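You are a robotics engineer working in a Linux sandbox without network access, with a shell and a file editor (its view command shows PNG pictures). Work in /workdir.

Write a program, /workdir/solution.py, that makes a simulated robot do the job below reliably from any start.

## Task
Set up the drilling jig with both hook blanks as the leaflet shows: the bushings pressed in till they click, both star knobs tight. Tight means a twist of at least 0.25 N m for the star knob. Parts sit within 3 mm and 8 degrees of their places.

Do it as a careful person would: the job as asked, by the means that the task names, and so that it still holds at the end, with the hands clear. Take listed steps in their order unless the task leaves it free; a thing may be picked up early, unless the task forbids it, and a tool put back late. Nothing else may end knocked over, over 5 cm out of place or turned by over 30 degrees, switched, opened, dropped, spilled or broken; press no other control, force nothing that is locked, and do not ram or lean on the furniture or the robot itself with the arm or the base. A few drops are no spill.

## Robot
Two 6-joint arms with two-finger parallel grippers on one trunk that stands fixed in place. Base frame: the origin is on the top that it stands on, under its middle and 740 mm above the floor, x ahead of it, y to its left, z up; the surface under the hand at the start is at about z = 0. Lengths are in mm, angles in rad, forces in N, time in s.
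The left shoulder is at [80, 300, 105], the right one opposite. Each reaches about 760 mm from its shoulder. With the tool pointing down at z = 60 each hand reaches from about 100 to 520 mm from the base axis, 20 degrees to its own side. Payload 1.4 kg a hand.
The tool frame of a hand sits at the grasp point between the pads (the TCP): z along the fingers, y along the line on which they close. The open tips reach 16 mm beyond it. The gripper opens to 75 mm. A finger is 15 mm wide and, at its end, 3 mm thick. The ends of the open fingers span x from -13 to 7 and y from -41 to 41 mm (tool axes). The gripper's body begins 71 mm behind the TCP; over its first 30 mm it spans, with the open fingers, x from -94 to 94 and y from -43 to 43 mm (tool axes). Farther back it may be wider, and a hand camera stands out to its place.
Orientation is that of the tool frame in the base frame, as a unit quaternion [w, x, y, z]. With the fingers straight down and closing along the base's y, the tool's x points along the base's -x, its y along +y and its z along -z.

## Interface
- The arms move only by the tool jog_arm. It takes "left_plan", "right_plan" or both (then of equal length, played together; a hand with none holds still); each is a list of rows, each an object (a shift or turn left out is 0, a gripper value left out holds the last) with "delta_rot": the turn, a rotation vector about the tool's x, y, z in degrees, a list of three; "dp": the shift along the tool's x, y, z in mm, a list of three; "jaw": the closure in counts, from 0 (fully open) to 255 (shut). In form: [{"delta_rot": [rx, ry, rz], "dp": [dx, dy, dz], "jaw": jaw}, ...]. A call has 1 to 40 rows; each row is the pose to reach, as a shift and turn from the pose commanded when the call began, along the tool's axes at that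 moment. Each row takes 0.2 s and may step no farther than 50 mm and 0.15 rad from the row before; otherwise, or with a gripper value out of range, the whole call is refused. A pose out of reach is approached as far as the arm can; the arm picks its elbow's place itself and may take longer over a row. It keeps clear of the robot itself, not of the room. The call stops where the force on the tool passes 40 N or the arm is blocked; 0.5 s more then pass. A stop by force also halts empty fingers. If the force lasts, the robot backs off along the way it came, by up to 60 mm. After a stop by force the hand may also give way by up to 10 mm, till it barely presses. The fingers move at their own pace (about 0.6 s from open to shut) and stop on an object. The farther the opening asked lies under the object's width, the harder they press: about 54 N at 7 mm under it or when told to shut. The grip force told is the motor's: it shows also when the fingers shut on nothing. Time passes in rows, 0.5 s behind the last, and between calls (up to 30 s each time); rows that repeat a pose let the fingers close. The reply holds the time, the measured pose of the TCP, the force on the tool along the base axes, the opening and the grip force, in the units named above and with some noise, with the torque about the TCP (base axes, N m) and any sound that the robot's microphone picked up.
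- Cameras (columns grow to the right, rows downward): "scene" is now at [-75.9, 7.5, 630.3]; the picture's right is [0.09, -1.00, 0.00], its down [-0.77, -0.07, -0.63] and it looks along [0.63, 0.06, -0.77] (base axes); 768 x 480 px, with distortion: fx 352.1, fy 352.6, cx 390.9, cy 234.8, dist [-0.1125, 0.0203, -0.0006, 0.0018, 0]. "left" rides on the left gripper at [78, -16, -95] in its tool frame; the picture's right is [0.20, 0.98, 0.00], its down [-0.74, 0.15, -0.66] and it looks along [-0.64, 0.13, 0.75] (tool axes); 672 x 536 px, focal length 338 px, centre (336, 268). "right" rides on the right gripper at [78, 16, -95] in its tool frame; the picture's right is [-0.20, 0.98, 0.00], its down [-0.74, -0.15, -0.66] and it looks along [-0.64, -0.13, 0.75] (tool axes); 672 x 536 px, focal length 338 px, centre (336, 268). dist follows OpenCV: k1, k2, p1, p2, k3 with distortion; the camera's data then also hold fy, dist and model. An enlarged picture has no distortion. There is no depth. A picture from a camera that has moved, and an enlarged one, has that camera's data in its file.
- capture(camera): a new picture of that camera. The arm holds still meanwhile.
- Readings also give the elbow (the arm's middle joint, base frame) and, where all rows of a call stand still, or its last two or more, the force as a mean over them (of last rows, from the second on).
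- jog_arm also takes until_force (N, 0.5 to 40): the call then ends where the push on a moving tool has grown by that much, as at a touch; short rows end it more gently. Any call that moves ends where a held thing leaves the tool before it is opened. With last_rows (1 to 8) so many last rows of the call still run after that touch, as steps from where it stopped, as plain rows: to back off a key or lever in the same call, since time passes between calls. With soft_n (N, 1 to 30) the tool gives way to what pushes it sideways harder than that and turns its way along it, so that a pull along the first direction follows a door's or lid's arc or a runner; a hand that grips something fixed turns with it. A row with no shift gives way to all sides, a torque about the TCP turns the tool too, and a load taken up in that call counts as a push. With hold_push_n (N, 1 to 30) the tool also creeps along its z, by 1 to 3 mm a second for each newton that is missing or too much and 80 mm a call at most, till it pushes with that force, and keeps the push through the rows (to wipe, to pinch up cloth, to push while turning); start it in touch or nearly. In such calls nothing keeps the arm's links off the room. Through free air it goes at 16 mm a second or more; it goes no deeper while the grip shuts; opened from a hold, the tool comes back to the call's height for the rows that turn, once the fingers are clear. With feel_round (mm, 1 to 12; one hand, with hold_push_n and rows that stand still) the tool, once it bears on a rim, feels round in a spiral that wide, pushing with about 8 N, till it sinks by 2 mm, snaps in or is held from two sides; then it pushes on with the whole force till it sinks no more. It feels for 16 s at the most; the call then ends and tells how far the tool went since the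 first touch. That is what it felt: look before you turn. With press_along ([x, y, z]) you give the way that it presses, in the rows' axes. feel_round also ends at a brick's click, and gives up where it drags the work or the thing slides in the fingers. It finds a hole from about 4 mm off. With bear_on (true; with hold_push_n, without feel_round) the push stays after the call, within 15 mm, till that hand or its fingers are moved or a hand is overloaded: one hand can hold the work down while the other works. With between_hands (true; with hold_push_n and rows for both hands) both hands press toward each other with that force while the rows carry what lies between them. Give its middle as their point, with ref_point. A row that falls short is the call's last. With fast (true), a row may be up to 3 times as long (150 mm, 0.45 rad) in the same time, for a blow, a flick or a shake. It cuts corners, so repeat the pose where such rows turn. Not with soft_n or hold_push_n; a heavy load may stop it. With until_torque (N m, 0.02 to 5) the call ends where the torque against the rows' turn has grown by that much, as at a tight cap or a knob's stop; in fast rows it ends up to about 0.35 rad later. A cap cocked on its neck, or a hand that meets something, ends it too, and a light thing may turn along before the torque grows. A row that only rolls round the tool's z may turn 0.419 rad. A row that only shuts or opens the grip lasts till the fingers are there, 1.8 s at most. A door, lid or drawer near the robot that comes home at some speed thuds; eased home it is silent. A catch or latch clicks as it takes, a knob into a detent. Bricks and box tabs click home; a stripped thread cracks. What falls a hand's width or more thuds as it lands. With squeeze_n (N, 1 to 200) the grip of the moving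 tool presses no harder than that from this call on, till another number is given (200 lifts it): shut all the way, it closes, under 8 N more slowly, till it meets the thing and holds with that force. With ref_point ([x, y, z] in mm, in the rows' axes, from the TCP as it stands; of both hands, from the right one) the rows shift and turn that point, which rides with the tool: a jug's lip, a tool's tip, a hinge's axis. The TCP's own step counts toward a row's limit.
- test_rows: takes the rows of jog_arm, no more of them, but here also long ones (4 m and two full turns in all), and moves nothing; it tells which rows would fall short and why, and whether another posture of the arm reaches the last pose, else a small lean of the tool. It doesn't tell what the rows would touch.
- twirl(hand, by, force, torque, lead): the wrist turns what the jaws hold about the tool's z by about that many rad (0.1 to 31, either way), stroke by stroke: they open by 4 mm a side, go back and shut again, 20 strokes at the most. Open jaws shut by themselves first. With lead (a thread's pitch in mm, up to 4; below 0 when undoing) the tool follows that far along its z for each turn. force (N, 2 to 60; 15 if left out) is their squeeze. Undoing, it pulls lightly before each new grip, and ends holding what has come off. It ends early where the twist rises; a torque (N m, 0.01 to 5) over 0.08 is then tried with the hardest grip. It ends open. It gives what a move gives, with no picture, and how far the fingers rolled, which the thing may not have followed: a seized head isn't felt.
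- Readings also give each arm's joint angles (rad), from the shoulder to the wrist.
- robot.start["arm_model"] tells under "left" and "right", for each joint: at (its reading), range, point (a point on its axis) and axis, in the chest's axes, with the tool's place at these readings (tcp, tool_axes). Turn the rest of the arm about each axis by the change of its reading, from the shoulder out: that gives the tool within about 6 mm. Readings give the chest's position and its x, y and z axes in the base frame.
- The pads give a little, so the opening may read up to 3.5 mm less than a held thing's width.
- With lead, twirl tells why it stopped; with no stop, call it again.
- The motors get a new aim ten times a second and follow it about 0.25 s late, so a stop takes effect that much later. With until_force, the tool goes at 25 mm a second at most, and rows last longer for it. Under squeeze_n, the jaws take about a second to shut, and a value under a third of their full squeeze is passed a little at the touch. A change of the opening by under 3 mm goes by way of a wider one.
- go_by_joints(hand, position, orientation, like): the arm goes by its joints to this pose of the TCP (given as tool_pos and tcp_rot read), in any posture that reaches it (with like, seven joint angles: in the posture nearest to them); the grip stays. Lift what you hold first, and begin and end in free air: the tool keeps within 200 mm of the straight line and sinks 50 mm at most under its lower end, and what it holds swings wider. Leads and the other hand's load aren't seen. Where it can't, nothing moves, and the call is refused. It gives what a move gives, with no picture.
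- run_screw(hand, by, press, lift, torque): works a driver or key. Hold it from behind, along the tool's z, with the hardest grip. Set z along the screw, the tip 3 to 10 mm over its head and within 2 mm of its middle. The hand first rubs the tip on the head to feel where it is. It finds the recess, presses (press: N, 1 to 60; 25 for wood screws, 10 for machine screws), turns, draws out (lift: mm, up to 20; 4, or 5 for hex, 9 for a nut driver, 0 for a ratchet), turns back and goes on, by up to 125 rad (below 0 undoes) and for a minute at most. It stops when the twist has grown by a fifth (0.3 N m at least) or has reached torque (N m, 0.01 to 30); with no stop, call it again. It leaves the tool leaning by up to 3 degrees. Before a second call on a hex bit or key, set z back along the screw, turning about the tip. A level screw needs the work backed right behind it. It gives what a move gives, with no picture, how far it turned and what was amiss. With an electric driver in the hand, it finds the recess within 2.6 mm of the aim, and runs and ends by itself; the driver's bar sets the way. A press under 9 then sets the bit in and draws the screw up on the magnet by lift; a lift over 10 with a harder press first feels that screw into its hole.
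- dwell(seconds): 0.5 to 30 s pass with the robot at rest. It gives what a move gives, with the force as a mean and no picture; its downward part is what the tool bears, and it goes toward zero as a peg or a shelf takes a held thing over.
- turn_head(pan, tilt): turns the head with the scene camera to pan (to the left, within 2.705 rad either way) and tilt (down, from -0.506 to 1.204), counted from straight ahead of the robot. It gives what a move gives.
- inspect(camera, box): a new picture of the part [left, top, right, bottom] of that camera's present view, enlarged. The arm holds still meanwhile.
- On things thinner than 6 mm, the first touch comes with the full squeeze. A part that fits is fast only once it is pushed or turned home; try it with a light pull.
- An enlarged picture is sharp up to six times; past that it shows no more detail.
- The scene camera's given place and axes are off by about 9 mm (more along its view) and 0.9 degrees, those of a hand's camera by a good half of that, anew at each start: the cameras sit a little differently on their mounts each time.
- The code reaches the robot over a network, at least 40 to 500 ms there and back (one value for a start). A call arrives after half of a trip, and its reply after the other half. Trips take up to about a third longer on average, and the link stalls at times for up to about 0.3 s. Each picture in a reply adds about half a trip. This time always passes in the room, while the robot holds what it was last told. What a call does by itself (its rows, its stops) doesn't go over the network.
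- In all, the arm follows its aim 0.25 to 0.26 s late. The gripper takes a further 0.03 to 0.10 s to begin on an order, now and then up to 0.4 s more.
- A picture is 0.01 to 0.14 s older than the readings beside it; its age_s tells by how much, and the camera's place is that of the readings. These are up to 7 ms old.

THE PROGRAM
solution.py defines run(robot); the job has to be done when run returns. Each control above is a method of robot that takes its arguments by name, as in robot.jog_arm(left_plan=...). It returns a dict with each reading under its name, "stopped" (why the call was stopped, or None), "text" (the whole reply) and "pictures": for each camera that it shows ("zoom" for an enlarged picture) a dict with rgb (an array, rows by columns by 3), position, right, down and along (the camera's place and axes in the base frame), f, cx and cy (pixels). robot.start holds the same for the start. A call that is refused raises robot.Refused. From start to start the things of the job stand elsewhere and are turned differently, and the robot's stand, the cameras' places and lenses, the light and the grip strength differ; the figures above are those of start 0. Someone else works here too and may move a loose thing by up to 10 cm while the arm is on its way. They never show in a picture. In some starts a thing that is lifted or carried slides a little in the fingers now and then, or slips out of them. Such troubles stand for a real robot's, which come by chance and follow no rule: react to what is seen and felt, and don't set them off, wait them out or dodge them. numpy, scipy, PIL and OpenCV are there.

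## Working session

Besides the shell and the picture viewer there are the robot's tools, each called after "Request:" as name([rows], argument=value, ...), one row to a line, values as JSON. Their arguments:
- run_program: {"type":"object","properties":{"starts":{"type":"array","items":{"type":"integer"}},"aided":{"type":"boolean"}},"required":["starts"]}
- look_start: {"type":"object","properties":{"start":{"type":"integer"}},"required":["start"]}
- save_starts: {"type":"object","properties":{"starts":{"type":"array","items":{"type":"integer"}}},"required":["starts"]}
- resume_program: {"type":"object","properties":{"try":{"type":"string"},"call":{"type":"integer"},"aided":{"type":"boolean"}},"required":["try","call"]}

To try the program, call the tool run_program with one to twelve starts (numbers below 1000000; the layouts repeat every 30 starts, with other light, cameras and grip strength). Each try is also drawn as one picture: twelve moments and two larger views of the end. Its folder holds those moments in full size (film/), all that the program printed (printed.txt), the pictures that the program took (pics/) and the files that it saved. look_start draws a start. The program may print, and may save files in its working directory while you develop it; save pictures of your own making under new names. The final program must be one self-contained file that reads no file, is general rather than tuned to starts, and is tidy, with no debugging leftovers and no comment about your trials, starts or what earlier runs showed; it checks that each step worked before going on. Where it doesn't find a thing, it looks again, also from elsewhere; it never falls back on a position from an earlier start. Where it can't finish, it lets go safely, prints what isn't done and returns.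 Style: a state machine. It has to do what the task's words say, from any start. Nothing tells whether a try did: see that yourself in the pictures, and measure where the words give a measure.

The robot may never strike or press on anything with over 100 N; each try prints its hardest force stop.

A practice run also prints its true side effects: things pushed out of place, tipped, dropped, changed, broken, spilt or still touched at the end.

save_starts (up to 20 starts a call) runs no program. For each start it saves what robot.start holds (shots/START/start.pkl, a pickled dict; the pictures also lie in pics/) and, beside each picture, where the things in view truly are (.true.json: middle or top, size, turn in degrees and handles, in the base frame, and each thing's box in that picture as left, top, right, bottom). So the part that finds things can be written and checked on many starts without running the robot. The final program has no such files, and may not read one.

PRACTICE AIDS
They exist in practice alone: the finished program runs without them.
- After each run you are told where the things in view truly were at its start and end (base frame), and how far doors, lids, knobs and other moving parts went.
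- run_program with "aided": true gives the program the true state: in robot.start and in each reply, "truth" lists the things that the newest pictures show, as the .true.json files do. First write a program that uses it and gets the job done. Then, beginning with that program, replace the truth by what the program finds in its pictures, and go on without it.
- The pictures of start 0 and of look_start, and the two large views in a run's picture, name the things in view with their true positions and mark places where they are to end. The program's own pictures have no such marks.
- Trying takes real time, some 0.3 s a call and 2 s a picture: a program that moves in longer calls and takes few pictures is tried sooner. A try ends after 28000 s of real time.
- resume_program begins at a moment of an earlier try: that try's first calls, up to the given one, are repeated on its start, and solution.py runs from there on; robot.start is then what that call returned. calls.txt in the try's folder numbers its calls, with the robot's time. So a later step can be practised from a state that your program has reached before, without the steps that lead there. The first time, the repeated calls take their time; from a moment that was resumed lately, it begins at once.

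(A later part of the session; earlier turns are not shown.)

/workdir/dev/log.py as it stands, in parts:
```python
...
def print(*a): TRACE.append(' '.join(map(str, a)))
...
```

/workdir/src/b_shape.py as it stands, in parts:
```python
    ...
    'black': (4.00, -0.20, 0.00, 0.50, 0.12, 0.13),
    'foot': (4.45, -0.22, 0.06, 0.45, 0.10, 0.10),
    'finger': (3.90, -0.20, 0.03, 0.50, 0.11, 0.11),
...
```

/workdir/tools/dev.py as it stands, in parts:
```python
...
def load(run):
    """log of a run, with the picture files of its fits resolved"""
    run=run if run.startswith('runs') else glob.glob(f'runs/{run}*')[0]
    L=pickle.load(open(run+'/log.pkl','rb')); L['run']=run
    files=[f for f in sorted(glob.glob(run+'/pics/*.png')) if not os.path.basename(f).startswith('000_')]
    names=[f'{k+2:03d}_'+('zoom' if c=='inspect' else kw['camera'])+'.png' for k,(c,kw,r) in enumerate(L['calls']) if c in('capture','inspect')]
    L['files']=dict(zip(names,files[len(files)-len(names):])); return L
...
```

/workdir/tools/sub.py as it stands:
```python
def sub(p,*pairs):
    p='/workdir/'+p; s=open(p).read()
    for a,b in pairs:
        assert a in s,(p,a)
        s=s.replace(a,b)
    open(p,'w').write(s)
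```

```bash
cd /workdir && cat src/j_job.py
```

```text
# ---------------------------------------------------------------------------
# The job
# ---------------------------------------------------------------------------

State = enum.Enum('State', 'ORIENT SURVEY CHOOSE SEARCH EXAMINE APPROACH GRASP CARRY SET_DOWN INSERT '
                           'CHECK PRESS RUN_DOWN TIGHTEN RECOVER GIVE_UP FINISH END')

PATIENCE = 14       # how often a state may come up within one step of the leaflet
HEAD_POSES = ((0.0, 0.86), (0.2, 0.8), (-0.2, 0.8), (0.0, 0.95))
SPIRALS = ((3.0, 3), (3.8, 4), (4.6, 5), (5.6, 6))     # radius and rounds
ASTRAY = 7.0        # a part this far beside its seat is aimed anew
TIGHT_TWIST = 0.55  # as read, which leaves room for the joints' friction in the reading


def vantage(arm, bearing, radius, height, spin):
    """A posture with the fingers down, given from the arm's pedestal."""
    foot = pose(arm.model.site[:3, 3] * (1, 1, 0))
    return arm.above(foot @ turn(Z, bearing) @ shift(radius, 0, height) @ turn(Z, spin) @ turn(Y, 180 * DEG), 0)


def screwed(knob, angle):
    """The displacement of a knob that is turned down its stud by an angle, or by each of many."""
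    spin = turn(Z, -angle)
    spin[..., Z, 3] = -LEAD * angle
    return pose(knob[:3, 3]) @ spin @ pose(-knob[:3, 3])


class Job:
    def __init__(self, robot):
        self.link, self.world = Link(robot), World()
        self.arms = [Arm(self.link, 'left', 1), Arm(self.link, 'right', -1)]
        self.sight = Sight(self.link, self.world, self.arms)
        self.seat = self.part = self.planner = self.transfer = self.arm = None
        self.oriented = False
        self.hovers = 0     # how often the grip has been changed on the way to a part
        self.visits = Counter()

    def run(self, state=State.ORIENT):
        while state is not State.END:
            self.visits[state] += 1
            if self.visits[state] > PATIENCE:
                state = State.GIVE_UP
            try:
                state = getattr(self, state.name.lower())()
            except Trouble as trouble:
                print(f'{state.name.lower()}: {trouble}')
                self.note_mishap(state)
                state = State.RECOVER

    # States

    def orient(self):
        """Find the board and the leaflet, and learn the errors of each arm."""
        for arm in self.arms:
            arm.follow([PARKED], jaw=FULL_OPENING)
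        self.sight.locate_board(*HEAD_POSES[(self.visits[State.ORIENT] - 1) % len(HEAD_POSES)])
        for arm in self.arms:
            outward = self.world.things['base'].pose[:3, 3] - arm.model.site[:3, 3]
            for spin in (40 * DEG, -40 * DEG):
                arm.travel(vantage(arm, math.atan2(outward[Y], outward[X]), 240, 150, spin * arm.side), self.world.terrain())
                if not arm.model.sightings:
                    self.sight.locate_fingers(arm)
                self.sight.look(arm)
            if not arm.model.sightings:
                raise Trouble(f'the {arm.name} camera does not show the board')
            self.park(arm)
        self.oriented = True
        return State.SURVEY

    def survey(self):
        """Look over the whole table for the loose parts."""
        self.use(None)
        self.sight.survey()
        return State.CHOOSE

    def choose(self):
        """Take the next seat of the leaflet, and a loose part and a grip for it.

        A pop is the sound of a bushing that leaves its catch, so the bushings then come up again.
        """
        if self.link.pops:
            self.link.pops = 0
            for seat in self.world.seats:
                if seat.kind is BUSHING:
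                    seat.done = seat.fast = False
        self.seat = next((seat for seat in self.world.seats if not seat.done), None)
        if not self.seat:
            return State.TIGHTEN
        if self.seat.part:
            return State.RUN_DOWN if self.seat.kind is KNOB else State.PRESS
        parts = self.world.loose(self.seat.kind)
        if not parts:
            return State.SEARCH
        if self.part not in parts:
            self.part = max(parts, key=lambda part: part.pose[Y, 3])
        self.planner = Planner(self.world, self.arms, self.part, self.seat)
        self.transfer, self.hovers = self.planner.transfer(), 0
        return State.APPROACH if self.transfer else State.EXAMINE

    def search(self):
        """Look with the hands' cameras where the scene camera cannot see."""
        kind = self.seat.kind
        for radius, spins, bearings in ((190, (75, -75), (-35, 35)), (330, (0,), (-70, -35, 0, 35, 70))):
            for arm in self.arms[::-1]:
                self.use(arm)
                for bearing, spin in itertools.product(bearings, spins):
                    with contextlib.suppress(NoWay):
                        arm.travel(vantage(arm, bearing * DEG, radius, 190, spin * DEG), self.world.terrain())
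                        self.sight.take_stock([self.sight.look(arm)], kind, arm)
                    if self.world.loose(kind):
                        return State.CHOOSE
        print(f'No {kind.name} is to be seen.')
        return State.SURVEY if self.visits[State.SEARCH] < 3 else State.GIVE_UP

    def examine(self):
        """Look closely, each time from another side, at a part for which no grip has been found."""
        arm, tool = self.planner.pointing(self.part.pose[:3, 3], 110, FULL_OPENING, range(-45, 46, 15))
        arm.mishaps.append(tool)
        self.use(arm).travel(arm.solve(tool), self.world.terrain(), FULL_OPENING)
        self.sight.locate(arm, self.part)
        return State.CHOOSE

    def approach(self):
        """Hover over the part and locate it closely; the best grip may then be another."""
        part, earlier = self.part, self.transfer
        arm = self.use(earlier.arm)
        arm.travel(arm.above(earlier.pick, part.kind.clearance(part.pose) + 35), self.world.terrain(), earlier.grip.opening)
        self.sight.locate(arm, part)
        self.hovers += 1
        self.transfer = self.planner.transfer(earlier, 2 * self.hovers ** 2)
        if not self.transfer:
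            return State.EXAMINE
        distance, angle = gap(self.transfer.pick, earlier.pick)
        same = self.transfer.arm is arm and self.transfer.grip.pinch is earlier.grip.pinch
        return State.GRASP if same and distance < 20 and angle < 25 * DEG else State.APPROACH

    def grasp(self):
        """Go down to the part, shut the fingers on it and lift it."""
        arm, part, grip = self.arm, self.part, self.transfer.grip
        rise, on_part = part.kind.clearance(part.pose), inv(part.pose) @ self.transfer.pick
        arm.glide(withdrawn(self.transfer.pick, rise))
        slant = 0.2 if part.kind.long or np.abs(part.pose[Z, :3]).max() > 0.9999 else 2
        if not self.sight.refit(arm, self.sight.close_up(arm, part), part, (2, 2, 0.3 + slant / 3, slant, slant, 2)):
            return State.APPROACH
        pick = part.pose @ on_part
        arm.settle(withdrawn(pick, rise), 3)
        if arm.glide(pick, pace=8, may_touch=True, until_force=14) and gap(arm.tool, pick)[0] > 4:
            raise Trouble(f'the fingers met something on their way to the {part.kind.name}')
        arm.settle(pick, 1.5)
        arm.set_jaw(0)
        if not self.grips_part():
            raise Trouble(f'the fingers shut to {arm.width:.1f} mm on the {part.kind.name}')
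        arm.held, arm.hold = part, inv(arm.tool) @ part.pose
        arm.rise(rise, pace=12)
        self.sight.check_hold(arm)
        return State.CARRY

    def carry(self):
        """Bring the part over its seat, or over the place where it is to be put down."""
        arm, final = self.arm, self.transfer.final
        goal = self.over_seat(self.seat.entry + 6) if final else shift(z=15) @ self.transfer.put
        arm.travel(arm.above(goal, 8), self.world.terrain(without=self.part))
        arm.glide(goal, pace=10)
        return State.INSERT if final else State.SET_DOWN

    def set_down(self):
        """Put the part on the ground, to be taken up with another grip."""
        arm, part = self.arm, self.part
        self.sight.look(arm)
        self.sight.check_hold(arm)
        drop = self.planner.terrain.room(apply(part.pose, part.kind.shape.vertices), 0, 0)
        arm.glide(shift(z=-drop) @ arm.tool, pace=5, may_touch=True, until_force=8)
        self.let_go()
        return State.CHOOSE

    def insert(self):
        """Feel the part into the mouth of its seat, and push it down."""
        arm, seat, part = self.arm, self.seat, self.part
        clicks = self.link.clicks
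        self.aim()
        if not (self.find_mouth() and self.slide_down()):
            arm.rise(max(seat.entry - self.misfit(part.pose)[1], 0) + 8, pace=6)
            if self.visits[State.INSERT] % 4 == 0:
                raise Trouble(f'the {seat.name} does not go in from this grip')
            return State.INSERT
        if part.kind is BUSHING:
            seat.fast = self.click_home(clicks, (10,))
        if part.kind is KNOB:
            self.start_thread()
        self.let_go()
        return State.CHECK

    def check(self):
        """See whether the part sits in its seat."""
        arm, seat, part = self.arm, self.seat, self.part
        rest = seat.let_go if part.kind is KNOB else 0
        left_at, goal = part.pose, shift(z=rest) @ part.kind.nearest_twin(self.world.seat_pose(seat), part.pose)
        part.pose = goal
        view = self.sight.look(arm)
        self.locate_jig(view)
        # A blank's outline tells little of its height, but one that is too high would seem to lie aside.
        doubt = (2, 2, 0.3, 0.5, 0.5, 2) if part.kind is BLANK else (1.5, 1.5, 2.5, 2, 2, 2)
        seen = self.sight.refit(arm, view if part.kind.long else self.sight.close_up(arm, part), part, doubt)
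        aside, above = self.misfit(part.pose)
        if not seat.fast and (not seen or aside > 3 or above > rest + (7 if part.kind is BUSHING else 3)):
            print(f'The {seat.name} is not in its place yet.')
            part.pose = part.pose if seen else left_at
            self.sight.locate(arm, part)
            return State.CHOOSE
        part.pose = pose((*part.pose[:2, 3], goal[Z, 3])) @ turn(Z, heading(part.pose))
        seat.part = part
        # A bushing that stays flush under the fingertips' push has clicked unheard.
        presses = self.visits[State.PRESS]
        if part.kind is KNOB or part.kind is BUSHING and not seat.fast and not (presses and above < min(presses, 2.5)):
            return State.CHOOSE
        return self.step_done()

    def press(self):
        """Push a bushing home with the shut fingertips."""
        seat, part = self.seat, self.seat.part
        self.part, self.planner = part, Planner(self.world, self.arms, part, seat)
        arm, tool = self.planner.pointing(part.pose[:3, 3] + UP * part.kind.size[Z] / 2, TIP, 0, range(-24, 25, 8))
        tool = tool @ shift(-1)
        self.use(arm).travel(arm.above(tool, 25), self.world.terrain(), 0)
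        self.sight.look(arm)
        arm.glide(shift(z=6) @ tool, pace=8)
        arm.settle(shift(z=6) @ tool, 1)
        clicks = self.link.clicks
        seat.fast = self.click_home(clicks, (4, 10, 18, 28))
        arm.rise(30, pace=10)
        arm.set_jaw(FULL_OPENING / 2)
        seat.part = None
        return State.CHECK

    def run_down(self):
        """Screw a knob down to just over the bar, which would tip if only one knob bore on it."""
        self.wind(self.seat, self.height_of(self.seat) - 0.9)
        return self.step_done() if self.height_of(self.seat) < 3.5 else State.RUN_DOWN

    def tighten(self):
        """Tighten the knobs in turn, till neither gives any more."""
        knobs = [seat for seat in self.world.seats[::-1] if seat.kind is KNOB]
        self.seat = next((seat for seat in knobs if not seat.fast), None)
        if not self.seat:
            return State.FINISH
        angle, tight = self.wind(self.seat, max(self.height_of(self.seat), 0) + 2.5, home=True)
        if angle > 0.6:
            for seat in knobs:
                seat.fast = False
        self.seat.fast = tight and self.height_of(self.seat) < 2.5
        return State.CHOOSE

    def recover(self):
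        """Get the hand clear, put down what it holds, and look at the table anew."""
        if not self.oriented:
            return State.ORIENT
        arm = self.arm
        if arm and arm.held and self.grips_part():
            buried = -self.planner.terrain.room(apply(self.part.pose, self.part.kind.bulk), 2, 8)
            arm.rise(max(buried, 0), pace=8)
            self.transfer = self.planner.way_out(self.transfer)
            return State.CARRY
        if arm and arm.held:
            self.world.remove(arm.held)
            arm.held = None
        if arm:
            arm.set_jaw(min(max(arm.width + 12, 30), FULL_OPENING), may_touch=True)
            if arm.tool[Z, 3] < 110:
                arm.rise(25, pace=8, may_touch=True)
        return State.SURVEY

    def give_up(self):
        """Lower what is held till it touches, let go and draw back."""
        arm = self.arm
        with contextlib.suppress(Trouble):
            if arm and arm.held:
                arm.glide(shift(z=-arm.held.kind.lowest(arm.held.pose)) @ arm.tool, pace=5, may_touch=True, until_force=10)
        with contextlib.suppress(Trouble):
            if arm and arm.held:
                self.let_go()
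        return State.FINISH

    def finish(self):
        """Take the hands clear and report."""
        with contextlib.suppress(Trouble):
            self.use(None)
        undone = [f'the {seat.name} is not ' + ('in place' if not seat.part else 'tight' if seat.kind is KNOB else 'pressed home')
                  for seat in self.world.seats if not seat.done or seat.kind is KNOB and not seat.fast]
        print(f'Not done: {"; ".join(undone)}.' if undone else 'The jig is set up.')
        return State.END

    # Parts of the states

    def step_done(self):
        self.seat.done = True
        for record in (self.visits, self.sight.phantoms, *(arm.mishaps for arm in self.arms)):
            record.clear()
        return State.CHOOSE

    def note_mishap(self, state):
        """Make the next try differ from the one that failed."""
        if self.transfer and state in (State.APPROACH, State.GRASP):
            self.transfer.arm.mishaps.append(self.transfer.pick)
        elif state in (State.CARRY, State.SET_DOWN, State.INSERT) and self.grips_part():
            self.arm.mishaps.append(self.transfer.put)

    def park(self, arm):
        if np.abs(arm.joints - PARKED).max() > 0.1:
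            arm.travel(PARKED, self.world.terrain(), jaw=FULL_OPENING)

    def use(self, arm):
        """Only one arm works at a time."""
        for other in self.arms:
            if other is not arm:
                self.park(other)
        self.arm = arm
        return arm

    def grips_part(self):
        return -5.5 < self.arm.width - self.transfer.grip.pinch.width < 3

    def let_go(self):
        arm, part = self.arm, self.part
        arm.held = None
        arm.set_jaw(self.transfer.grip.opening)
        arm.rise(part.kind.clearance(part.pose), pace=10)
        arm.follow([arm.above(arm.tool, 20)])

    def over_seat(self, height):
        """The tool's pose that holds the part so high over its seat."""
        goal = self.part.kind.nearest_twin(self.world.seat_pose(self.seat), self.transfer.put @ self.arm.hold)
        return shift(z=height) @ goal @ inv(self.arm.hold)

    def misfit(self, T):
        """By how much a pose of the part lies, at most, beside and over its seat."""
        kind = self.part.kind
        miss = apply(T, kind.bulk) - apply(kind.nearest_twin(self.world.seat_pose(self.seat), T), kind.bulk)
        return norm(miss[:, :2], axis=1).max(), miss[:, Z].max()

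    def height_of(self, seat):
        return (seat.part.pose - self.world.seat_pose(seat))[Z, 3]

    def locate_jig(self, view):
        """The jig has some play in its cleats, and each part in the jig."""
        world, sideways = self.world, (0.7, 0.7, 0.02, 0.01, 0.01, 0.3)
        self.sight.refit(self.arm, view, world.things['base'], sideways, riders=world.seated())
        if self.seat.host != 'base':
            self.sight.refit(self.arm, view, world.host(self.seat), sideways)

    def aim(self):
        """Steer the part close over its seat."""
        arm, seat = self.arm, self.seat
        for _ in range(3):
            arm.jog(arm.spiral(arm.tool, *SPIRALS[0]), may_touch=True)
            self.locate_jig(self.sight.look(arm))
            self.sight.check_hold(arm)
            goal = self.over_seat(seat.entry + 5)
            distance, angle = gap(goal, arm.tool)
            if distance < 5 and angle * self.part.kind.radius < 3:
                break
            arm.glide(goal, pace=8)

    def find_mouth(self):
        """Circle on the rim with a light touch, aiming anew after each spiral. Tells whether the part has entered."""
        arm, seat = self.arm, self.seat
        centre = self.over_seat(seat.entry + 1.5)
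        for spiral in SPIRALS:
            arm.press(1.5, arm.spiral(centre, *spiral))
            borne = self.sight.borne_pose(arm)
            aside, above = self.misfit(borne)
            if aside > ASTRAY or above < seat.entry - 2.4:
                return aside <= ASTRAY
            move = self.part.kind.nearest_twin(self.world.seat_pose(seat), borne) @ inv(borne)
            middle = borne[:3, 3]
            centre = about(middle, UP * heading(move), (apply(move, middle) - middle) * (1, 1, 0)) @ arm.tool
        return False

    def slide_down(self):
        """Push the part on, wriggling it past whatever it catches on. Tells whether it is near its place."""
        arm, seat, stalls, stalled = self.arm, self.seat, 0, False
        while stalls < 3:
            height, swing = arm.tool[Z, 3], (2 + stalls) * DEG if seat.kind.long else 0
            arm.press(1.5 if stalled else 4, arm.spiral(arm.tool, 2 + 1.5 * stalls, 2 + stalls, swing))
            stalled = height - arm.tool[Z, 3] < 1.5
            stalls += stalled
            if self.misfit(self.part.pose)[1] < seat.let_go + 2.5 + 2 * stalls:
                break
        aside, above = self.misfit(self.sight.borne_pose(arm))
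        return aside < ASTRAY and above < min(seat.entry - 2.4, seat.let_go + 8)

    def click_home(self, clicks, forces):
        """Press ever harder till one more click is heard, then ease off. Tells whether it was heard."""
        arm = self.arm
        for force in forces:
            if self.link.clicks == clicks:
                arm.press(force, [arm.joints] * 6)
        arm.press(1.5, [arm.joints] * 5)
        return self.link.clicks > clicks

    def start_thread(self):
        """Give the held knob its first turn, as far as the wrist allows."""
        arm = self.arm
        postures = arm.solve(screwed(self.part.pose, np.arange(1, 13) * STROKE_STEP) @ arm.tool)
        arm.jog(postures[np.cumprod(arm.slack(postures) > 0.06) > 0], may_touch=True, until_torque=0.35)

    def wind(self, seat, depth, home=False):
        """Screw a knob down by a depth, or till it resists. Tells how far it turned, and if it was turned home."""
        knob, terrain = seat.part, self.world.terrain(without=seat.part)
        arm, stroke = plan_stroke(sorted(self.arms, key=lambda arm: arm is not self.arm), terrain, knob.pose)
        self.use(arm).travel(arm.above(knob.pose @ stroke[0], 35), self.world.terrain(), KNOB_OPENING)
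        self.locate_jig(self.sight.look(arm))
        knob.pose = pose((*self.world.seat_pose(seat)[:2, 3], knob.pose[Z, 3]), knob.pose[:3, :3])
        arm.glide(knob.pose @ stroke[0], pace=8)
        step = STROKE_STEP / 2 if home else STROKE_STEP
        wanted, turned, ended = depth / LEAD, 0.0, False
        for _ in range(40):
            arm.set_jaw(0)
            if not 30 < arm.width < 44:
                raise Trouble(f'the fingers shut to {arm.width:.1f} mm on the {seat.name}')
            angles = np.arange(0, min((len(stroke) - 2) * STROKE_STEP, wanted - turned) + step, step)
            tools = screwed(knob.pose, angles) @ arm.tool
            if arm.jog(arm.solve(tools[1:]), may_touch=True, until_torque=0.4):
                ended = not home or self.strain_knob(knob)
            angle = angles[np.argmin(gap(tools, arm.tool)[1])]
            knob.pose, turned = shift(z=-LEAD * angle) @ knob.pose, turned + angle
            arm.set_jaw(KNOB_OPENING, may_touch=True)
            if ended or turned > wanted - step:
                break
            arm.jog(arm.solve(knob.pose @ stroke[:round(angle / STROKE_STEP) + 1:2])[::-1], fast=True)
        arm.rise(35, pace=12)
        self.sight.look(arm)
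        if not self.sight.refit(arm, self.sight.close_up(arm, knob), knob, (0.7, 0.7, 2, 0.1, 0.1, 8), spins=KNOB.spins):
            raise Trouble(f'the {seat.name} is not seen on its stud')
        return turned, ended

    def strain_knob(self, knob):
        """Turn on by small steps, reading the twist at rest. Tells whether it has become tight."""
        arm = self.arm
        for _ in range(10):
            posture = arm.solve(screwed(knob.pose, 0.03) @ arm.tool)
            if arm.twist > TIGHT_TWIST or arm.slack(posture) < 0.02:
                break
            arm.jog([posture], may_touch=True)
        return arm.twist > TIGHT_TWIST


def run(robot):
    Job(robot).run()
```

```bash
cd /workdir && cat tools/dev.py tools/state.py tools/finds.py dev/log.py tools/sub.py; ls tools runs | head -120
```

```text
import pickle, glob, json, os, sys, time
exec(''.join(open(f).read() for f in sorted(glob.glob('/workdir/src/*.py'))))
np.set_printoptions(precision=2,suppress=True,linewidth=170)
def qpose(p,q): return pose(p,Rotation.from_quat(np.roll(q,-1)).as_matrix())
def overlay(view,bodies,names,out=None,sc=1):
    d=Drawing(view,bodies); e=Edges(d,bodies,names,2)
    im=cv2.resize(np.clip(view.rgb[...,::-1],0,255).astype(np.uint8),None,fx=sc,fy=sc,interpolation=cv2.INTER_CUBIC)
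    for (u,v),o in zip(e.uv,e.outline): cv2.circle(im,(int(((u+.5)*sc-.5)*16),int(((v+.5)*sc-.5)*16)),10,(255,0,255) if o else (0,255,255),-1,cv2.LINE_AA,4)
    if out: cv2.imwrite(out,im)
    return im
def grid(ims,cols,out,sc=1):
    ims=[cv2.resize(i,None,fx=sc,fy=sc,interpolation=cv2.INTER_AREA) for i in ims]
    H=max(i.shape[0] for i in ims);W=max(i.shape[1] for i in ims); M=np.zeros(((len(ims)+cols-1)//cols*H,cols*W,3),np.uint8)
    for k,i in enumerate(ims): M[k//cols*H:k//cols*H+i.shape[0],k%cols*W:k%cols*W+i.shape[1]]=i
    cv2.imwrite(out,M)
NAMED={'red nest plate':PLATE,'guide bar':BAR,'hook blank':BLANK,'drill bushing':BUSHING,'star knob':KNOB}
def truth(s): return json.load(open(f'shots/{s%30}/pics/000_scene.true.json'))['things']
class FakeRobot:
    Refused=RuntimeError
    def __init__(s,n): s.start=pickle.load(open(f'shots/{n}/start.pkl','rb'))
def load(run):
    """log of a run, with the picture files of its fits resolved"""
    run=run if run.startswith('runs') else glob.glob(f'runs/{run}*')[0]
    L=pickle.load(open(run+'/log.pkl','rb')); L['run']=run
    files=[f for f in sorted(glob.glob(run+'/pics/*.png')) if not os.path.basename(f).startswith('000_')]
    names=[f'{k+2:03d}_'+('zoom' if c=='inspect' else kw['camera'])+'.png' for k,(c,kw,r) in enumerate(L['calls']) if c in('capture','inspect')]
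    L['files']=dict(zip(names,files[len(files)-len(names):])); return L
def view_of(L,meta,T): return View({**meta,'rgb':cv2.imread(L['files'][meta['file']])[...,::-1]},T.copy())
def unpacked(b): return {n:(eval(s),T) for n,(s,T) in b.items()}
def fit_args(L,k):
    f=L['fits'][k]; return [view_of(L,*v) for v in f['views']],unpacked(f['bodies']),f['names'],f['pivot'],f['sigma'],f['axes'],f['riders']
def fit_picture(L,k,sc=1):
    f=L['fits'][k]; views,bodies,names,*_=fit_args(L,k)
    moved={n:(s,f['move']@T if n in names or n in f['riders'] else T) for n,(s,T) in bodies.items()}
    im=overlay(views[0],moved,names,sc=sc); cv2.putText(im,f"{k} {names[0]} {f['support']:.2f}",(5,20),0,.6,(0,0,255),2); return im
# exec it; job=at('016_start0',33) -> the Job as it stood at that state (no robot)
import glob,sys,json,os
exec(''.join(open(f).read() for f in sorted(glob.glob('/workdir/src/*.py'))+['/workdir/dev/log.py']))
class NoRobot:
    Refused=RuntimeError
    start={}
def at(run,k):
    L=pickle.load(open(glob.glob(f'/workdir/runs/{run}*')[0]+'/log.pkl','rb'))
    n,name,frozen,readings=L['states'][k]
    fresh=Job(NoRobot()); link=fresh.link; link.readings=dict(readings); job=thaw(frozen,{},link)
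    for a,b in [(job,fresh),(job.sight,fresh.sight),(job.world,fresh.world),*zip(job.arms,fresh.arms),*zip(job.world.seats,fresh.world.seats)]:
        for k,v in b.__dict__.items(): a.__dict__.setdefault(k,v)
    NOW['job']=job
    return job
# usage: finds.py RUN:k ...   re-runs logged finds, crops with overlay -> /tmp/m.png
exec(open('/workdir/tools/dev.py').read())
def finder_of(L,k):
    f=L['finds'][k]; v=view_of(L,*f['view']); bodies=unpacked(f['bodies']); kind=eval(f['kind'])
    return Finder(v,kind,bodies,Terrain({n:b for n,b in bodies.items() if 'finger' not in n and 'limb' not in n})),f
def crop(v,kind,T,bodies=None,size=220):
    uv,d=v.project(T[:3,3]); sc=size/(2.9*kind.radius*v.f/d)
    im=overlay(v,{**bodies,'p':(kind.shape,T)},['p'],sc=sc) if bodies is not None else cv2.resize(np.clip(v.rgb[...,::-1]*1.3,0,255).astype(np.uint8),None,fx=sc,fy=sc,interpolation=cv2.INTER_CUBIC)
    return cv2.getRectSubPix(im,(size,size),tuple(float(a) for a in uv*sc))
def tilt(T): return math.degrees(math.acos(np.clip(T[2,2],-1,1)))
if __name__=='__main__':
    ims=[]; logs={}
    for a in sys.argv[1:]:
        r,k=a.split(':'); L=logs.get(r) or logs.setdefault(r,load(r)); F,f=finder_of(L,int(k)); t=time.time(); a0=f['args']; out=F.finds(*((pose(a0[0]),a0[1]) if a0 and np.ndim(a0[0])==1 else a0))
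        print(a,f'{time.time()-t:.1f}s',[(round(o.score,2),o.pose[:3,3].round(1),round(tilt(o.pose))) for o in out])
        if out: ims+=[crop(F.view,F.kind,out[0].pose),crop(F.view,F.kind,out[0].pose,F.bodies)]
    grid(ims,6,'/tmp/m.png')
# ---- development only: logging
import pickle, time, traceback
np.set_printoptions(precision=2, suppress=True, linewidth=200)
LOG = {'calls': [], 'fits': [], 'states': []}
SHAPES = {id(v): k for k, v in dict(TABLE=TABLE, BOARD=BOARD, FITTINGS=FITTINGS, BASE=BASE, LEAFLET=LEAFLET, POST=POST, PEDESTAL=PEDESTAL, FOOT=FOOT, PALM=PALM).items()}
SHAPES.update({id(v): f'FINGERS[{k}]' for k, v in FINGERS.items()}); SHAPES.update({id(v): f'LIMBS[{k}]' for k, v in enumerate(LIMBS)})
for _n in ('PLATE', 'BLANK', 'BAR', 'BUSHING', 'KNOB'):
    SHAPES[id(eval(_n))] = _n; SHAPES[id(eval(_n).shape)] = _n + '.shape'
    SHAPES.update({id(g): f'{_n}.grips[{k}]' for k, g in enumerate(eval(_n).grips)})
NOW = {'job': None, 'truth': None}
VERBOSE = True
say, TRACE = print, []
def print(*a): TRACE.append(' '.join(map(str, a)))
_call = Link.call
def call(self, control, **kw):
    reply = _call(self, control, **kw)
    n = len(LOG['calls']) + 1
    for name, p in reply.get('pictures', {}).items(): p['file'] = f'{n + 1:03d}_{name}.png'
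    if reply.get('truth'): NOW['truth'] = reply['truth']
    LOG['calls'].append((control, kw, {k: v for k, v in reply.items() if k not in ('pictures', 'truth')}))
    if control not in ('capture', 'inspect', 'turn_head') and VERBOSE:
        h = kw.get('hand') or ('left' if 'left_plan' in kw else 'right'); arm = NOW['job'].arms[h == 'right']
        rows = kw.get(h + '_plan', [])
        extra = [l for l in reply['text'].split('\n') if not l.startswith(('time:', 'left_', 'right_', 'chest', 'head', 'left joints', 'right joints', 'truth'))]
        print(f"    #{n} t{reply['time']:.1f} {control[:5]} {h[0]} n{len(rows)}", {k: v for k, v in kw.items() if 'plan' not in k and k != 'press_along'} or '', 'tool', arm.tool[:3, 3], 'F', reply[h + '_wrist_force'], 'Tz', reply[h + '_torque'][2], 'w', arm.width, reply[h + '_grasp_force'], reply['stopped'] or '', ' | '.join(extra)[:400])
    return reply
Link.call = call
_view = View.__init__
def view_init(self, picture, T):
    _view(self, picture, T); self.meta = {k: v for k, v in picture.items() if k != 'rgb'}
View.__init__ = view_init
def packed(bodies): return {n: (SHAPES.get(id(s)), T.copy()) for n, (s, T) in bodies.items()}
_align = align
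def align(views, bodies, names, pivot, sigma, axes=np.eye(3), riders=(), **kw):
    t = time.process_time(); fit = _align(views, bodies, names, pivot, sigma, axes, riders, **kw)
    LOG['fits'].append(dict(views=[(v.meta, v.pose.copy()) for v in views], bodies=packed(bodies), names=list(names), pivot=np.array(pivot, float), sigma=np.array(sigma, float), axes=axes.copy(), riders=list(riders), move=fit.move, support=fit.support, count=fit.count))
    if VERBOSE and names[0] not in ('part', 'leaflet'): print(f"      fit{len(LOG['fits']) - 1} {views[0].meta.get('file')} {names[0]} sup {fit.support:.2f} n{fit.count}", (apply(fit.move, pivot) - pivot) @ axes, rot_vector(fit.move) @ axes / DEG, f'{time.process_time() - t:.1f}s')
    return fit
def freeze(o, seen):
    if isinstance(o, Link): return ('@', 'LINK')
    if isinstance(o, (Planner, Terrain)): return None
    if isinstance(o, Counter): return ('@', 'Counter()')
    if isinstance(o, View): return ('@view', o.meta, o.pose.copy(), o.rgb.shape)
    if isinstance(o, State): return ('@', 'State.' + o.name)
    if isinstance(o, (Shape, Kind, Grip)): return ('@', SHAPES[id(o)])
    if isinstance(o, (list, tuple)): return type(o)(freeze(x, seen) for x in o)
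    if isinstance(o, dict): return {k: freeze(v, seen) for k, v in o.items()}
    if hasattr(o, '__dict__'):
        if id(o) in seen: return ('@ref', seen[id(o)])
        seen[id(o)] = len(seen)
        return ('@obj', type(o).__name__, seen[id(o)], freeze(o.__dict__, seen))
    return o
def thaw(o, seen, link):
    if isinstance(o, tuple) and o and isinstance(o[0], str) and o[0].startswith('@'):
        if o[0] == '@': return link if o[1] == 'LINK' else eval(o[1])
        if o[0] == '@view': return View({**o[1], 'rgb': np.zeros(o[3])}, o[2])
        if o[0] == '@ref': return seen[o[1]]
        x = seen[o[2]] = object.__new__(eval(o[1])); x.__dict__.update(thaw(o[3], seen, link)); return x
    if isinstance(o, (list, tuple)): return type(o)(thaw(x, seen, link) for x in o)
    if isinstance(o, dict): return {k: thaw(v, seen, link) for k, v in o.items()}
    return o
def logged(state):
    inner = getattr(Job, state.name.lower())
    def method(self):
        n = len(LOG['calls']); tr = self.transfer
        LOG['states'].append((n, state.name, freeze(self, {}), {k: v for k, v in self.link.readings.items() if k not in ('pictures', 'truth', 'arm_model')}))
        print(f"== [{len(LOG['states']) - 1}] call {n} t{self.link.readings['time']:.0f} {state.name}", self.seat.name if self.seat else '', f'{tr.arm.name} lean {math.degrees(math.atan2(-tr.pick[2, 0], -tr.pick[2, 2])):.0f} cost {tr.cost:.1f} final {tr.final}' if tr and state.name in ('APPROACH', 'GRASP') else '')
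        return inner(self)
    setattr(Job, state.name.lower(), method)
for _s in State:
    if _s is not State.END: logged(_s)
_finds = Finder.finds
def finds(self, *a):
    t = time.process_time(); out = _finds(self, *a)
    LOG.setdefault('finds', []).append(dict(view=(self.view.meta, self.view.pose.copy()), kind=SHAPES[id(self.kind)], bodies=packed(self.bodies), args=a, out=[(f.pose, f.score) for f in out]))
    print(f"      find{len(LOG['finds']) - 1} {self.view.meta.get('file')} {self.kind.name} {time.process_time() - t:.1f}s", *(f"| {f.score:.2f} {f.pose[:3, 3].round(1)} t{math.degrees(math.acos(np.clip(f.pose[2, 2], -1, 1))):.0f} y{heading(f.pose) / DEG:.0f}" for f in out if f.score > .15))
    return out
Finder.finds = finds
_misfit = Job.misfit
def misfit(self, T):
    out = _misfit(self, T); print('   misfit', np.round(out, 1)); return out
Job.misfit = misfit
_wind = Job.wind
def wind(self, seat, depth, **kw):
    z = seat.part.pose[2, 3]; out = _wind(self, seat, depth, **kw); print(' knob', seat.name, round(out[0], 2), out[1], 'counted', round(z - LEAD * out[0], 2), 'seen', seat.part.pose[:3, 3]); return out
Job.wind = wind
RESUME = None
def run(robot):
    NOW['truth'] = robot.start.get('truth')
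    job, state = Job(robot), State.ORIENT
    if RESUME:
        import base64, zlib
        n, name, frozen, readings = pickle.loads(zlib.decompress(base64.b64decode(RESUME)))
        link = job.link; link.readings = {**readings, **robot.start}
        fresh = job; job = thaw(frozen, {}, link); state = State[name]
        for a, b in [(job, fresh), (job.sight, fresh.sight), (job.world, fresh.world), *zip(job.arms, fresh.arms), *zip(job.world.seats, fresh.world.seats)]:
            for k, v in b.__dict__.items(): a.__dict__.setdefault(k, v)
        if job.part and job.seat and job.part.name in job.world.things: job.planner = Planner(job.world, job.arms, job.part, job.seat)
    NOW['job'] = job
    try:
        job.run(state)
    except Exception:
        say(traceback.format_exc()[-600:]); print(traceback.format_exc())
    finally:
        for arm in job.arms: print(arm.name, 'errors', arm.model.errors[:3], arm.model.errors[3:] / DEG, 'mount', arm.mount[:3, 3])
        LOG['world'] = packed(job.world.bodies())
        pickle.dump(LOG, open('log.pkl', 'wb')); open('trace.txt', 'w').write('\n'.join(TRACE) + '\n')
        say(' / '.join(t[:110] for t in TRACE if not t.startswith((' ', '==', 'left errors', 'right errors')))[-700:])
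def sub(p,*pairs):
    p='/workdir/'+p; s=open(p).read()
    for a,b in pairs:
        assert a in s,(p,a)
        s=s.replace(a,b)
    open(p,'w').write(s)
runs:
001_start0
003_start0
004_start0
004_start13
004_start8
005_start12
005_start8
006_start8
007_start8
008_start8
009_start8
010_start0
010_start8
011_start0
012_start1
012_start11
012_start13
012_start14
012_start16
012_start18
012_start19
012_start2
012_start3
012_start5
012_start7
012_start9
013_start0
014_start0
015_start0
015_start13
015_start16
015_start2
015_start4
015_start8
016_start0
016_start13
016_start14
016_start16
016_start2
016_start4
016_start8
016_start9
017_start0
017_start8
018_start0
018_start13
018_start14
018_start16
018_start2
018_start4
018_start8
018_start9
x019_start14

tools:
P.json
Q.json
att.py
build.py
bundle.pkl
bundle.py
dev.py
fake.py
finds.py
fingerfit.py
fits.py
geom.py
kincheck.py
kinfit.py
kinfit2.py
labels.txt
mont.py
palette.py
pics.py
plantest.py
refit.py
resume.py
state.py
sub.py
summ.py
survey.py
tr.sh
twist.py
```

```bash
cd /workdir && cat tools/fake.py tools/att.py; cat tools/tr.sh; du -sh runs; df -h /workdir | tail -1
```

```text
# offline logic test: python tools/fake.py LAYOUT [slip]   (no physics, ideal arms)
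import glob,sys,json,os
exec(''.join(open(f).read() for f in sorted(glob.glob('/workdir/src/*.py'))+['/workdir/dev/log.py']))
NAMED={'red nest plate':PLATE,'guide bar':BAR,'hook blank':BLANK,'drill bushing':BUSHING,'star knob':KNOB}
class Fake:
    class Refused(Exception): pass
    def __init__(s,n,events=()):
        tr=json.load(open(f'/workdir/shots/{n}/pics/000_scene.true.json'))['things']; s.w=World(); s.events=dict(events); s.n=0; s.t=0
        b=np.array([o for o in tr if 'board' in o['name']][0]['centre'])*[1,1,0]; s.B=shift(*-b); s.rng=np.random.default_rng(n)
        seen=list(tr)
        for cam in('left','right'):
            for o in json.load(open(f'/workdir/shots/{n}/pics/000_{cam}.true.json'))['things']:
                if all(o['centre']!=p['centre'] for p in seen): seen.append(o)
        for r in glob.glob(f'/workdir/runs/01[02]_start{n}/log.pkl'): seen=pickle.load(open(r,'rb'))['truth']
        s.w.add('post',POST,s.B)
        for side in BOTH: s.w.add(f'p{side}',PEDESTAL,s.B@shift(60,300*side,105)); s.w.add(f'f{side}',FOOT,s.B@shift(60,300*side,105))
        for o in seen:
            if 'leaflet' in o['name']: s.w.add('leaflet',LEAFLET,pose((o['centre']-b)*[1,1,0])@turn(Z,(o['yaw']+90)*DEG)@shift(-95))
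        ter=s.w.terrain()
        for o in seen:
            if o['name'] in NAMED:
                k=NAMED[o['name']]; T=pose(o['centre']-b)@turn(Z,o['yaw']*DEG)@turn(X,o['tilt']*DEG if k.round or o['tilt']>45 else 0)
                s.w.add_part(k,shift(z=-ter.room(apply(T,k.shape.points),-2,0))@T)
        s.tool={h:s.B@shift(399,300*side,130)@turn(Y,180*DEG) for h,side in(('left',1),('right',-1))}; s.width={'left':75.,'right':75.}; s.held={}; s.tq=0
        s.mount={h:Arm(None,h,side).mount for h,side in(('left',1),('right',-1))}; s.head=(0,.86); s.start=s.reply()
    def reply(s,**kw):
        r={'time':s.t,'stopped':None,'text':''}
        for h,T in s.tool.items():
            T=inv(s.B)@T; r.update({h+'_tool_pos':T[:3,3].tolist(),h+'_tcp_rot':np.roll(Rotation.from_matrix(T[:3,:3]).as_quat(),1).tolist(),h+'_gripper_width':round(s.width[h],1),h+'_wrist_force':[0,0,0],h+'_torque':[0,0,round(s.tq,2)],h+'_grasp_force':0})
        return {**r,**kw}
    def turn_head(s,pan,tilt): s.head=(pan,tilt); return s.reply()
    def capture(s,camera): return {'pictures':{camera:s.shot(camera,None)},'text':'','stopped':None}
    def inspect(s,camera,box): return {'pictures':{'zoom':s.shot(camera,box)},'text':'','stopped':None}
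    def shot(s,cam,box):
        W,H,f=(768,480,352) if cam=='scene' else (672,536,338); cx,cy=W/2,H/2; bodies=s.w.bodies()
        if cam=='scene': T=s.B@shift(-76,7,630)@turn(Z,s.head[0])@turn(Y,s.head[1])@pose((0,0,0),np.array([[0,0,1],[-1,0,0],[0,-1,0.]]))
        else:
            T=s.tool[cam]@s.mount[cam]; side=1 if cam=='left' else -1
            bodies.update({f'f{k}':(FINGERS[k,k==side],s.tool[cam]@shift(y=k*s.width[cam]/2)) for k in BOTH})
        if box: z=W/(box[2]-box[0]); f*=z; cx=(cx-box[0])*z; cy=(cy-box[1])*z
        p=dict(rgb=np.zeros((H,W,3)),f=f,cx=cx,cy=cy); v=View(p,T); d=Drawing(v,bodies)
        n=d.planes@T[:3,:3].T; n/=-norm(n,axis=1)[:,None]-1e-12; tone=COLOURS[d.materials,:3].copy(); tone[:,0]+=0.35*(n@np.array([-.3,.3,.9])-.8)
        rgb=np.exp(tone@inv(TONE).T)[d.face]-8; Tb=inv(s.B)@T
        return {**p,'rgb':np.clip(cv2.GaussianBlur(rgb,(0,0),.7)+s.rng.normal(size=rgb.shape)*2,0,255).astype(np.uint8),'position':Tb[:3,3],'right':Tb[:3,0],'down':Tb[:3,1],'along':Tb[:3,2]}
    def seat_of(s,part):
        for seat in s.w.seats:
            if seat.kind is part.kind and (seat.host=='base' or any(o.name==seat.host and o.part for o in s.w.seats)):
                G=s.w.seat_pose(seat)
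                if norm((G-part.pose)[:2,3])<1.6 and part.pose[2,3]<G[2,3]+seat.entry+8 and part.pose[2,2]>.98: return seat,G
        return None,None
    def jog_arm(s,left_plan=None,right_plan=None,hold_push_n=None,until_torque=None,fast=False,**kw):
        h='left' if left_plan else 'right'; rows=left_plan or right_plan; T0=s.tool[h]; out={}; s.n+=1; s.t+=.2*len(rows)+.5; side=1 if h=='left' else -1
        Ts=[T0@pose(r['dp'],rot_matrix(np.array(r['delta_rot'])*DEG)) for r in rows]; assert 0<len(rows)<=40
        d,a=gap(np.array([T0,*Ts[:-1]]),np.array(Ts))
        if d.max()>50*(3 if fast else 1) or a.max()>.15*(3 if fast else 1): raise s.Refused(f'row too long {d.max()} {a.max()}')
        ev=s.events.get(s.n)
        if 'jaw' in rows[0]:
            want=75*(1-rows[0]['jaw']/255)
            if h in s.held and want>s.width[h]+2:
                p,_=s.held.pop(h); seat,G=s.seat_of(p); s.tq=0
                if seat: seat.part=p; p.pose=shift(z=min(p.pose[2,3]-G[2,3],7.3) if p.kind is KNOB else 0)@p.kind.nearest_twin(G,p.pose)
                else: s.settle(p)
            if h not in s.held:
                for p in s.w.things.values():
                    if p.kind and want<s.width[h]:
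                        P=apply(inv(T0)@p.pose,p.shape.points); P=P[(np.abs(P[:,0]+2)<9)&(P[:,2]<16)&(P[:,2]>-10)&(np.abs(P[:,1])<s.width[h]/2+1)]
                        if len(P) and np.ptp(P[:,1])>want+1:
                            s.held[h]=(p,shift(y=-(P[:,1].max()+P[:,1].min())/2)@inv(T0)@p.pose); want=np.ptp(P[:,1])-1
                s.width[h]=want
        for T in Ts:
            q=joints_for(side,inv(s.B@shift(60,300*side,105))@T)
            if np.minimum(q-LOWER,UPPER-q).min()<-.02: out['text']='out of reach'; break
            prev=s.tool[h]; s.tool[h]=T
            if h in s.held:
                p,hold=s.held[h]; on=any(x.part is p for x in s.w.seats) and p.kind is KNOB
                if on:
                    ang=rot_vector(T@inv(prev))[2]; p.pose=shift(z=ang*1.25/2/math.pi)@p.pose@turn(Z,ang)
                    if p.pose[2,3]<70.5:
                        s.tq+=-ang*9 if not until_torque else .2; p.pose[2,3]=70.5
                        if until_torque: out['stopped']='torque'; break
                else:
                    p.pose=T@hold
                    for x in s.w.seats:
                        if x.part is p: x.part=None
        if h in s.held and hold_push_n:
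            p,hold=s.held[h]; seat,G=s.seat_of(p)
            if seat and s.rng.random()<.7: dz=G[2,3]+seat.let_go-p.pose[2,3]; out['heard']='snap' if hold_push_n>20 and s.rng.random()<.5 else None
            else: dz=-s.w.terrain(p).room(apply(p.pose,p.shape.points),0,0)-1
            s.tool[h]=shift(z=dz)@s.tool[h]; p.pose=s.tool[h]@hold
        elif hold_push_n:
            s.tool[h]=shift(z=-6*(hold_push_n<10))@s.tool[h]; out['heard']='snap' if hold_push_n>20 else None
        if h in s.held and len(rows)>6 and not hold_push_n and not until_torque and s.events.get('slip',0)>s.rng.random():
            p,_=s.held.pop(h); s.width[h]=0; p.pose=shift(-60,-50)@p.pose; s.settle(p); out['stopped']='the held thing left the tool'
        return s.reply(**out)
    def settle(s,p):
        for ax in ([Z] if p.kind.round else [Y,Z]):
            t=turn_onto(p.pose[:3,ax],UP*np.sign(p.pose[2,ax]))
            if norm(t)<.5: p.pose=about(p.pose[:3,3],t)@p.pose
        p.pose=shift(z=-s.w.terrain(p).room(apply(p.pose,p.shape.points),-2,0))@p.pose
if __name__=='__main__':
    os.makedirs(f'/tmp/fake{sys.argv[1]}',exist_ok=True); os.chdir(f'/tmp/fake{sys.argv[1]}'); t=time.time()
    r=Fake(int(sys.argv[1]),{'slip':float(sys.argv[2])} if len(sys.argv)>2 else {}); run(r)
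    say(f'sim {r.t:.0f}s real {time.time()-t:.0f}s pictures',sum(c[0] in('capture','inspect') for c in LOG['calls']),[s.name for s in r.w.seats if not s.part])
# attitude test set: python tools/att.py KIND
exec(open('/workdir/tools/finds.py').read().split("if __name__")[0])
kind=eval(sys.argv[1]); name=[n for n,k in NAMED.items() if k is kind][0]; cases=[]
for r in sorted(glob.glob('runs/01[02]_*')):
    L=load(r); b=np.array([o for o in L['truth'] if 'board' in o['name']][0]['centre'])*[1,1,0]
    for meta,T,bod in L['survey'][1:]:
        v=view_of(L,meta,T); bodies={n:x for n,x in unpacked(bod).items() if 'limb' not in n}; F=None
        for o in [o for o in L['truth'] if o['name']==name]:
            c=o['centre']-b
            if v.inside(v.project(c)[0],30): F=F or Finder(v,kind,bodies,Terrain(bodies)); cases.append((r[5:]+' survey',F,c,o['tilt']))
for line in open('tools/labels.txt'):
    r,kn,t,*ks=line.split()
    if kn==sys.argv[1]:
        L=load(r)
        for k in ks: F,f=finder_of(L,int(k)); cases.append((f'{r}:{k}',F,f['out'][0][0][:3,3],float(t)))
_fitted=Finder.fitted; tries=[]
def fitted(self,*a): f=_fitted(self,*a); tries.append(f); return f
Finder.fitted=fitted; bad=0; ims=[]; margins=[]
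for nm,F,c,t in cases:
    tries.clear(); out=F.finds(c,kind.radius+8)
    if not out: print(nm,'none'); continue
    good=[f.merit for f in tries if abs(tilt(f.pose)-t)<15]; wrong=[f for f in tries if abs(tilt(f.pose)-t)>=15]; w=max(wrong,key=lambda f:f.merit) if wrong else None
    g=max(good,default=0); m=g/(w.merit+1e-6) if w else 9; margins.append(min(m,2))
    if m<1.05 or (t>20 and 'survey' not in nm): print(nm,t,f'good {g:.2f} wrong {w.merit:.2f} t{tilt(w.pose):.0f} score {out[0].score:.2f}')
    if m<1: bad+=1; ims+=[crop(F.view,kind,out[0].pose),crop(F.view,kind,out[0].pose,F.bodies)]
print('bad',bad,'of',len(cases),'mean margin',np.mean(margins))
if ims: grid(ims[:24],6,'/tmp/m.png')
#!/bin/bash
# usage: tr.sh RUN first_state last_state [all]
f=$(ls -d /workdir/runs/$1*|head -1)/trace.txt
if [ -z "$2" ]; then grep -v '^    #\|^      ' $f | cut -c1-150; exit; fi
awk -v a=$2 -v b=$3 '/^== \[/{split($2,p,/[][]/); n=p[2]+0} n>=a&&n<=b' $f | { if [ -z "$4" ]; then grep -v ' board sup 0\.[6-9]\| base sup 0\.[6-9]'; else cat; fi; } | sed -E "s/ +/ /g; s/\[ /[/g; s/ jog_a//; s/ [0-9.]+s$//; s/'//g; s/hold_push_n: /hp/; s/_(left|right|zoom).png//; s/; the commanded pose.*//" | cut -c1-230
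1.8G	runs
/dev/vda        252G  3.4G   78G   5% /
```

```bash
cd /workdir && python - <<'E'
exec(open('tools/sub.py').read())
sub('src/b_shape.py',("'foot': (4.45, -0.22, 0.06, 0.45, 0.10, 0.10)","'foot': (4.39, -0.19, 0.02, 0.45, 0.10, 0.10)"))
E
cat tools/survey.py | head -30; python - <<'E'
exec(open('/workdir/tools/dev.py').read())
for r in ['018_start14','016_start9','015_start2','012_start1']:
    L=load(r); print(r,L.keys())
    print([(k,c,kw.get('camera'),kw.get('box')) for k,(c,kw,rep) in enumerate(L['calls'][:40]) if c in('inspect','turn_head')])
E
ls runs/018_start14 | head; cat runs/018_start14/*.txt | grep -n -i "truly\|start" | head
```

```text
exec(open('/workdir/tools/dev.py').read())
ims=[]; kind=eval(sys.argv[1]); name=[n for n,k in NAMED.items() if k is kind][0]
for r in ([glob.glob(f'runs/01[02]_start{a}')[0] for a in sys.argv[2:]] or sorted(glob.glob('runs/01[02]_*'))):
    L=load(r); b=np.array([o for o in L['truth'] if 'board' in o['name']][0]['centre'])*[1,1,0]
    tr=[o for o in L['truth'] if o['name']==name]
    for meta,T,bod in L['survey'][1:]:
        v=view_of(L,meta,T); bodies={n:x for n,x in unpacked(bod).items() if 'limb' not in n}
        F=Finder(v,kind,bodies,Terrain(bodies))
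        for o in tr:
            c=o['centre']-b; uv,_=v.project(c)
            if not v.inside(uv,30): continue
            n,lab=cv2.connectedComponents(cv2.morphologyEx((F.clues>.4).astype(np.uint8),cv2.MORPH_OPEN,np.ones((3,3)))); w=lab[int(uv[1])-6:int(uv[1])+6,int(uv[0])-6:int(uv[0])+6]; k=np.bincount(w[w>0],minlength=1).argmax()
            out=[]; row=[]
            for G in F.guesses(c):
                f=max((F.fitted(G@sp,lab==k) for sp in kind.spins),key=lambda f:f.score); out.append(f"t{math.degrees(math.acos(G[2,2])):.0f}>{math.degrees(math.acos(np.clip(f.pose[2,2],-1,1))):.0f} {f.score:.2f}")
                im=overlay(v,{**bodies,'p':(kind.shape,f.pose)},['p'],sc=3); u0,v0=(uv*3).astype(int); row.append(cv2.getRectSubPix(im,(170,170),(float(u0),float(v0))))
            print(r,o['tilt'],' | '.join(out)); ims+=row
grid(ims[:64],8,'/tmp/m.png',1)
018_start14 dict_keys(['calls', 'fits', 'states', 'finds', 'world', 'run', 'files'])
[(2, 'turn_head', None, None), (3, 'inspect', 'scene', [0, 0, 768, 480]), (16, 'inspect', 'scene', [158, 192, 446, 372]), (17, 'inspect', 'scene', [293, 191, 579, 370]), (18, 'inspect', 'scene', [426, 191, 710, 369]), (23, 'inspect', 'right', [0, 0, 672, 536]), (27, 'inspect', 'right', [0, 0, 672, 536]), (32, 'inspect', 'right', [0, 0, 672, 536])]
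016_start9 dict_keys(['calls', 'fits', 'states', 'finds', 'world', 'run', 'files'])
[(2, 'turn_head', None, None), (3, 'inspect', 'scene', [0, 0, 768, 480]), (16, 'inspect', 'scene', [107, 184, 404, 370]), (17, 'inspect', 'scene', [246, 185, 542, 371]), (18, 'inspect', 'scene', [384, 187, 679, 371]), (24, 'inspect', 'scene', [107, 184, 404, 370]), (25, 'inspect', 'scene', [246, 185, 542, 371]), (26, 'inspect', 'scene', [384, 187, 679, 371]), (32, 'inspect', 'scene', [107, 184, 404, 370]), (33, 'inspect', 'scene', [246, 185, 542, 371]), (34, 'inspect', 'scene', [384, 187, 679, 371])]
015_start2 dict_keys(['calls', 'fits', 'states', 'finds', 'world', 'run', 'files'])
[(2, 'turn_head', None, None), (3, 'inspect', 'scene', [0, 0, 768, 480]), (16, 'inspect', 'scene', [83, 171, 454, 402]), (17, 'inspect', 'scene', [256, 171, 625, 402]), (18, 'inspect', 'scene', [399, 172, 768, 402]), (23, 'inspect', 'right', [0, 0, 672, 536]), (27, 'inspect', 'right', [0, 0, 672, 536]), (31, 'inspect', 'right', [0, 0, 672, 536]), (37, 'inspect', 'right', [0, 0, 672, 536])]
012_start1 dict_keys(['calls', 'fits', 'states', 'survey', 'truth', 'world', 'run', 'files'])
[(2, 'turn_head', None, None), (3, 'inspect', 'scene', [0, 0, 768, 480]), (18, 'inspect', 'scene', [0, 0, 768, 480]), (19, 'inspect', 'scene', [167, 223, 437, 392]), (20, 'inspect', 'scene', [305, 222, 573, 390]), (21, 'inspect', 'scene', [441, 221, 708, 388])]
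calls.txt
film
film.png
log.pkl
pics
printed.txt
solution.py
trace.txt
```

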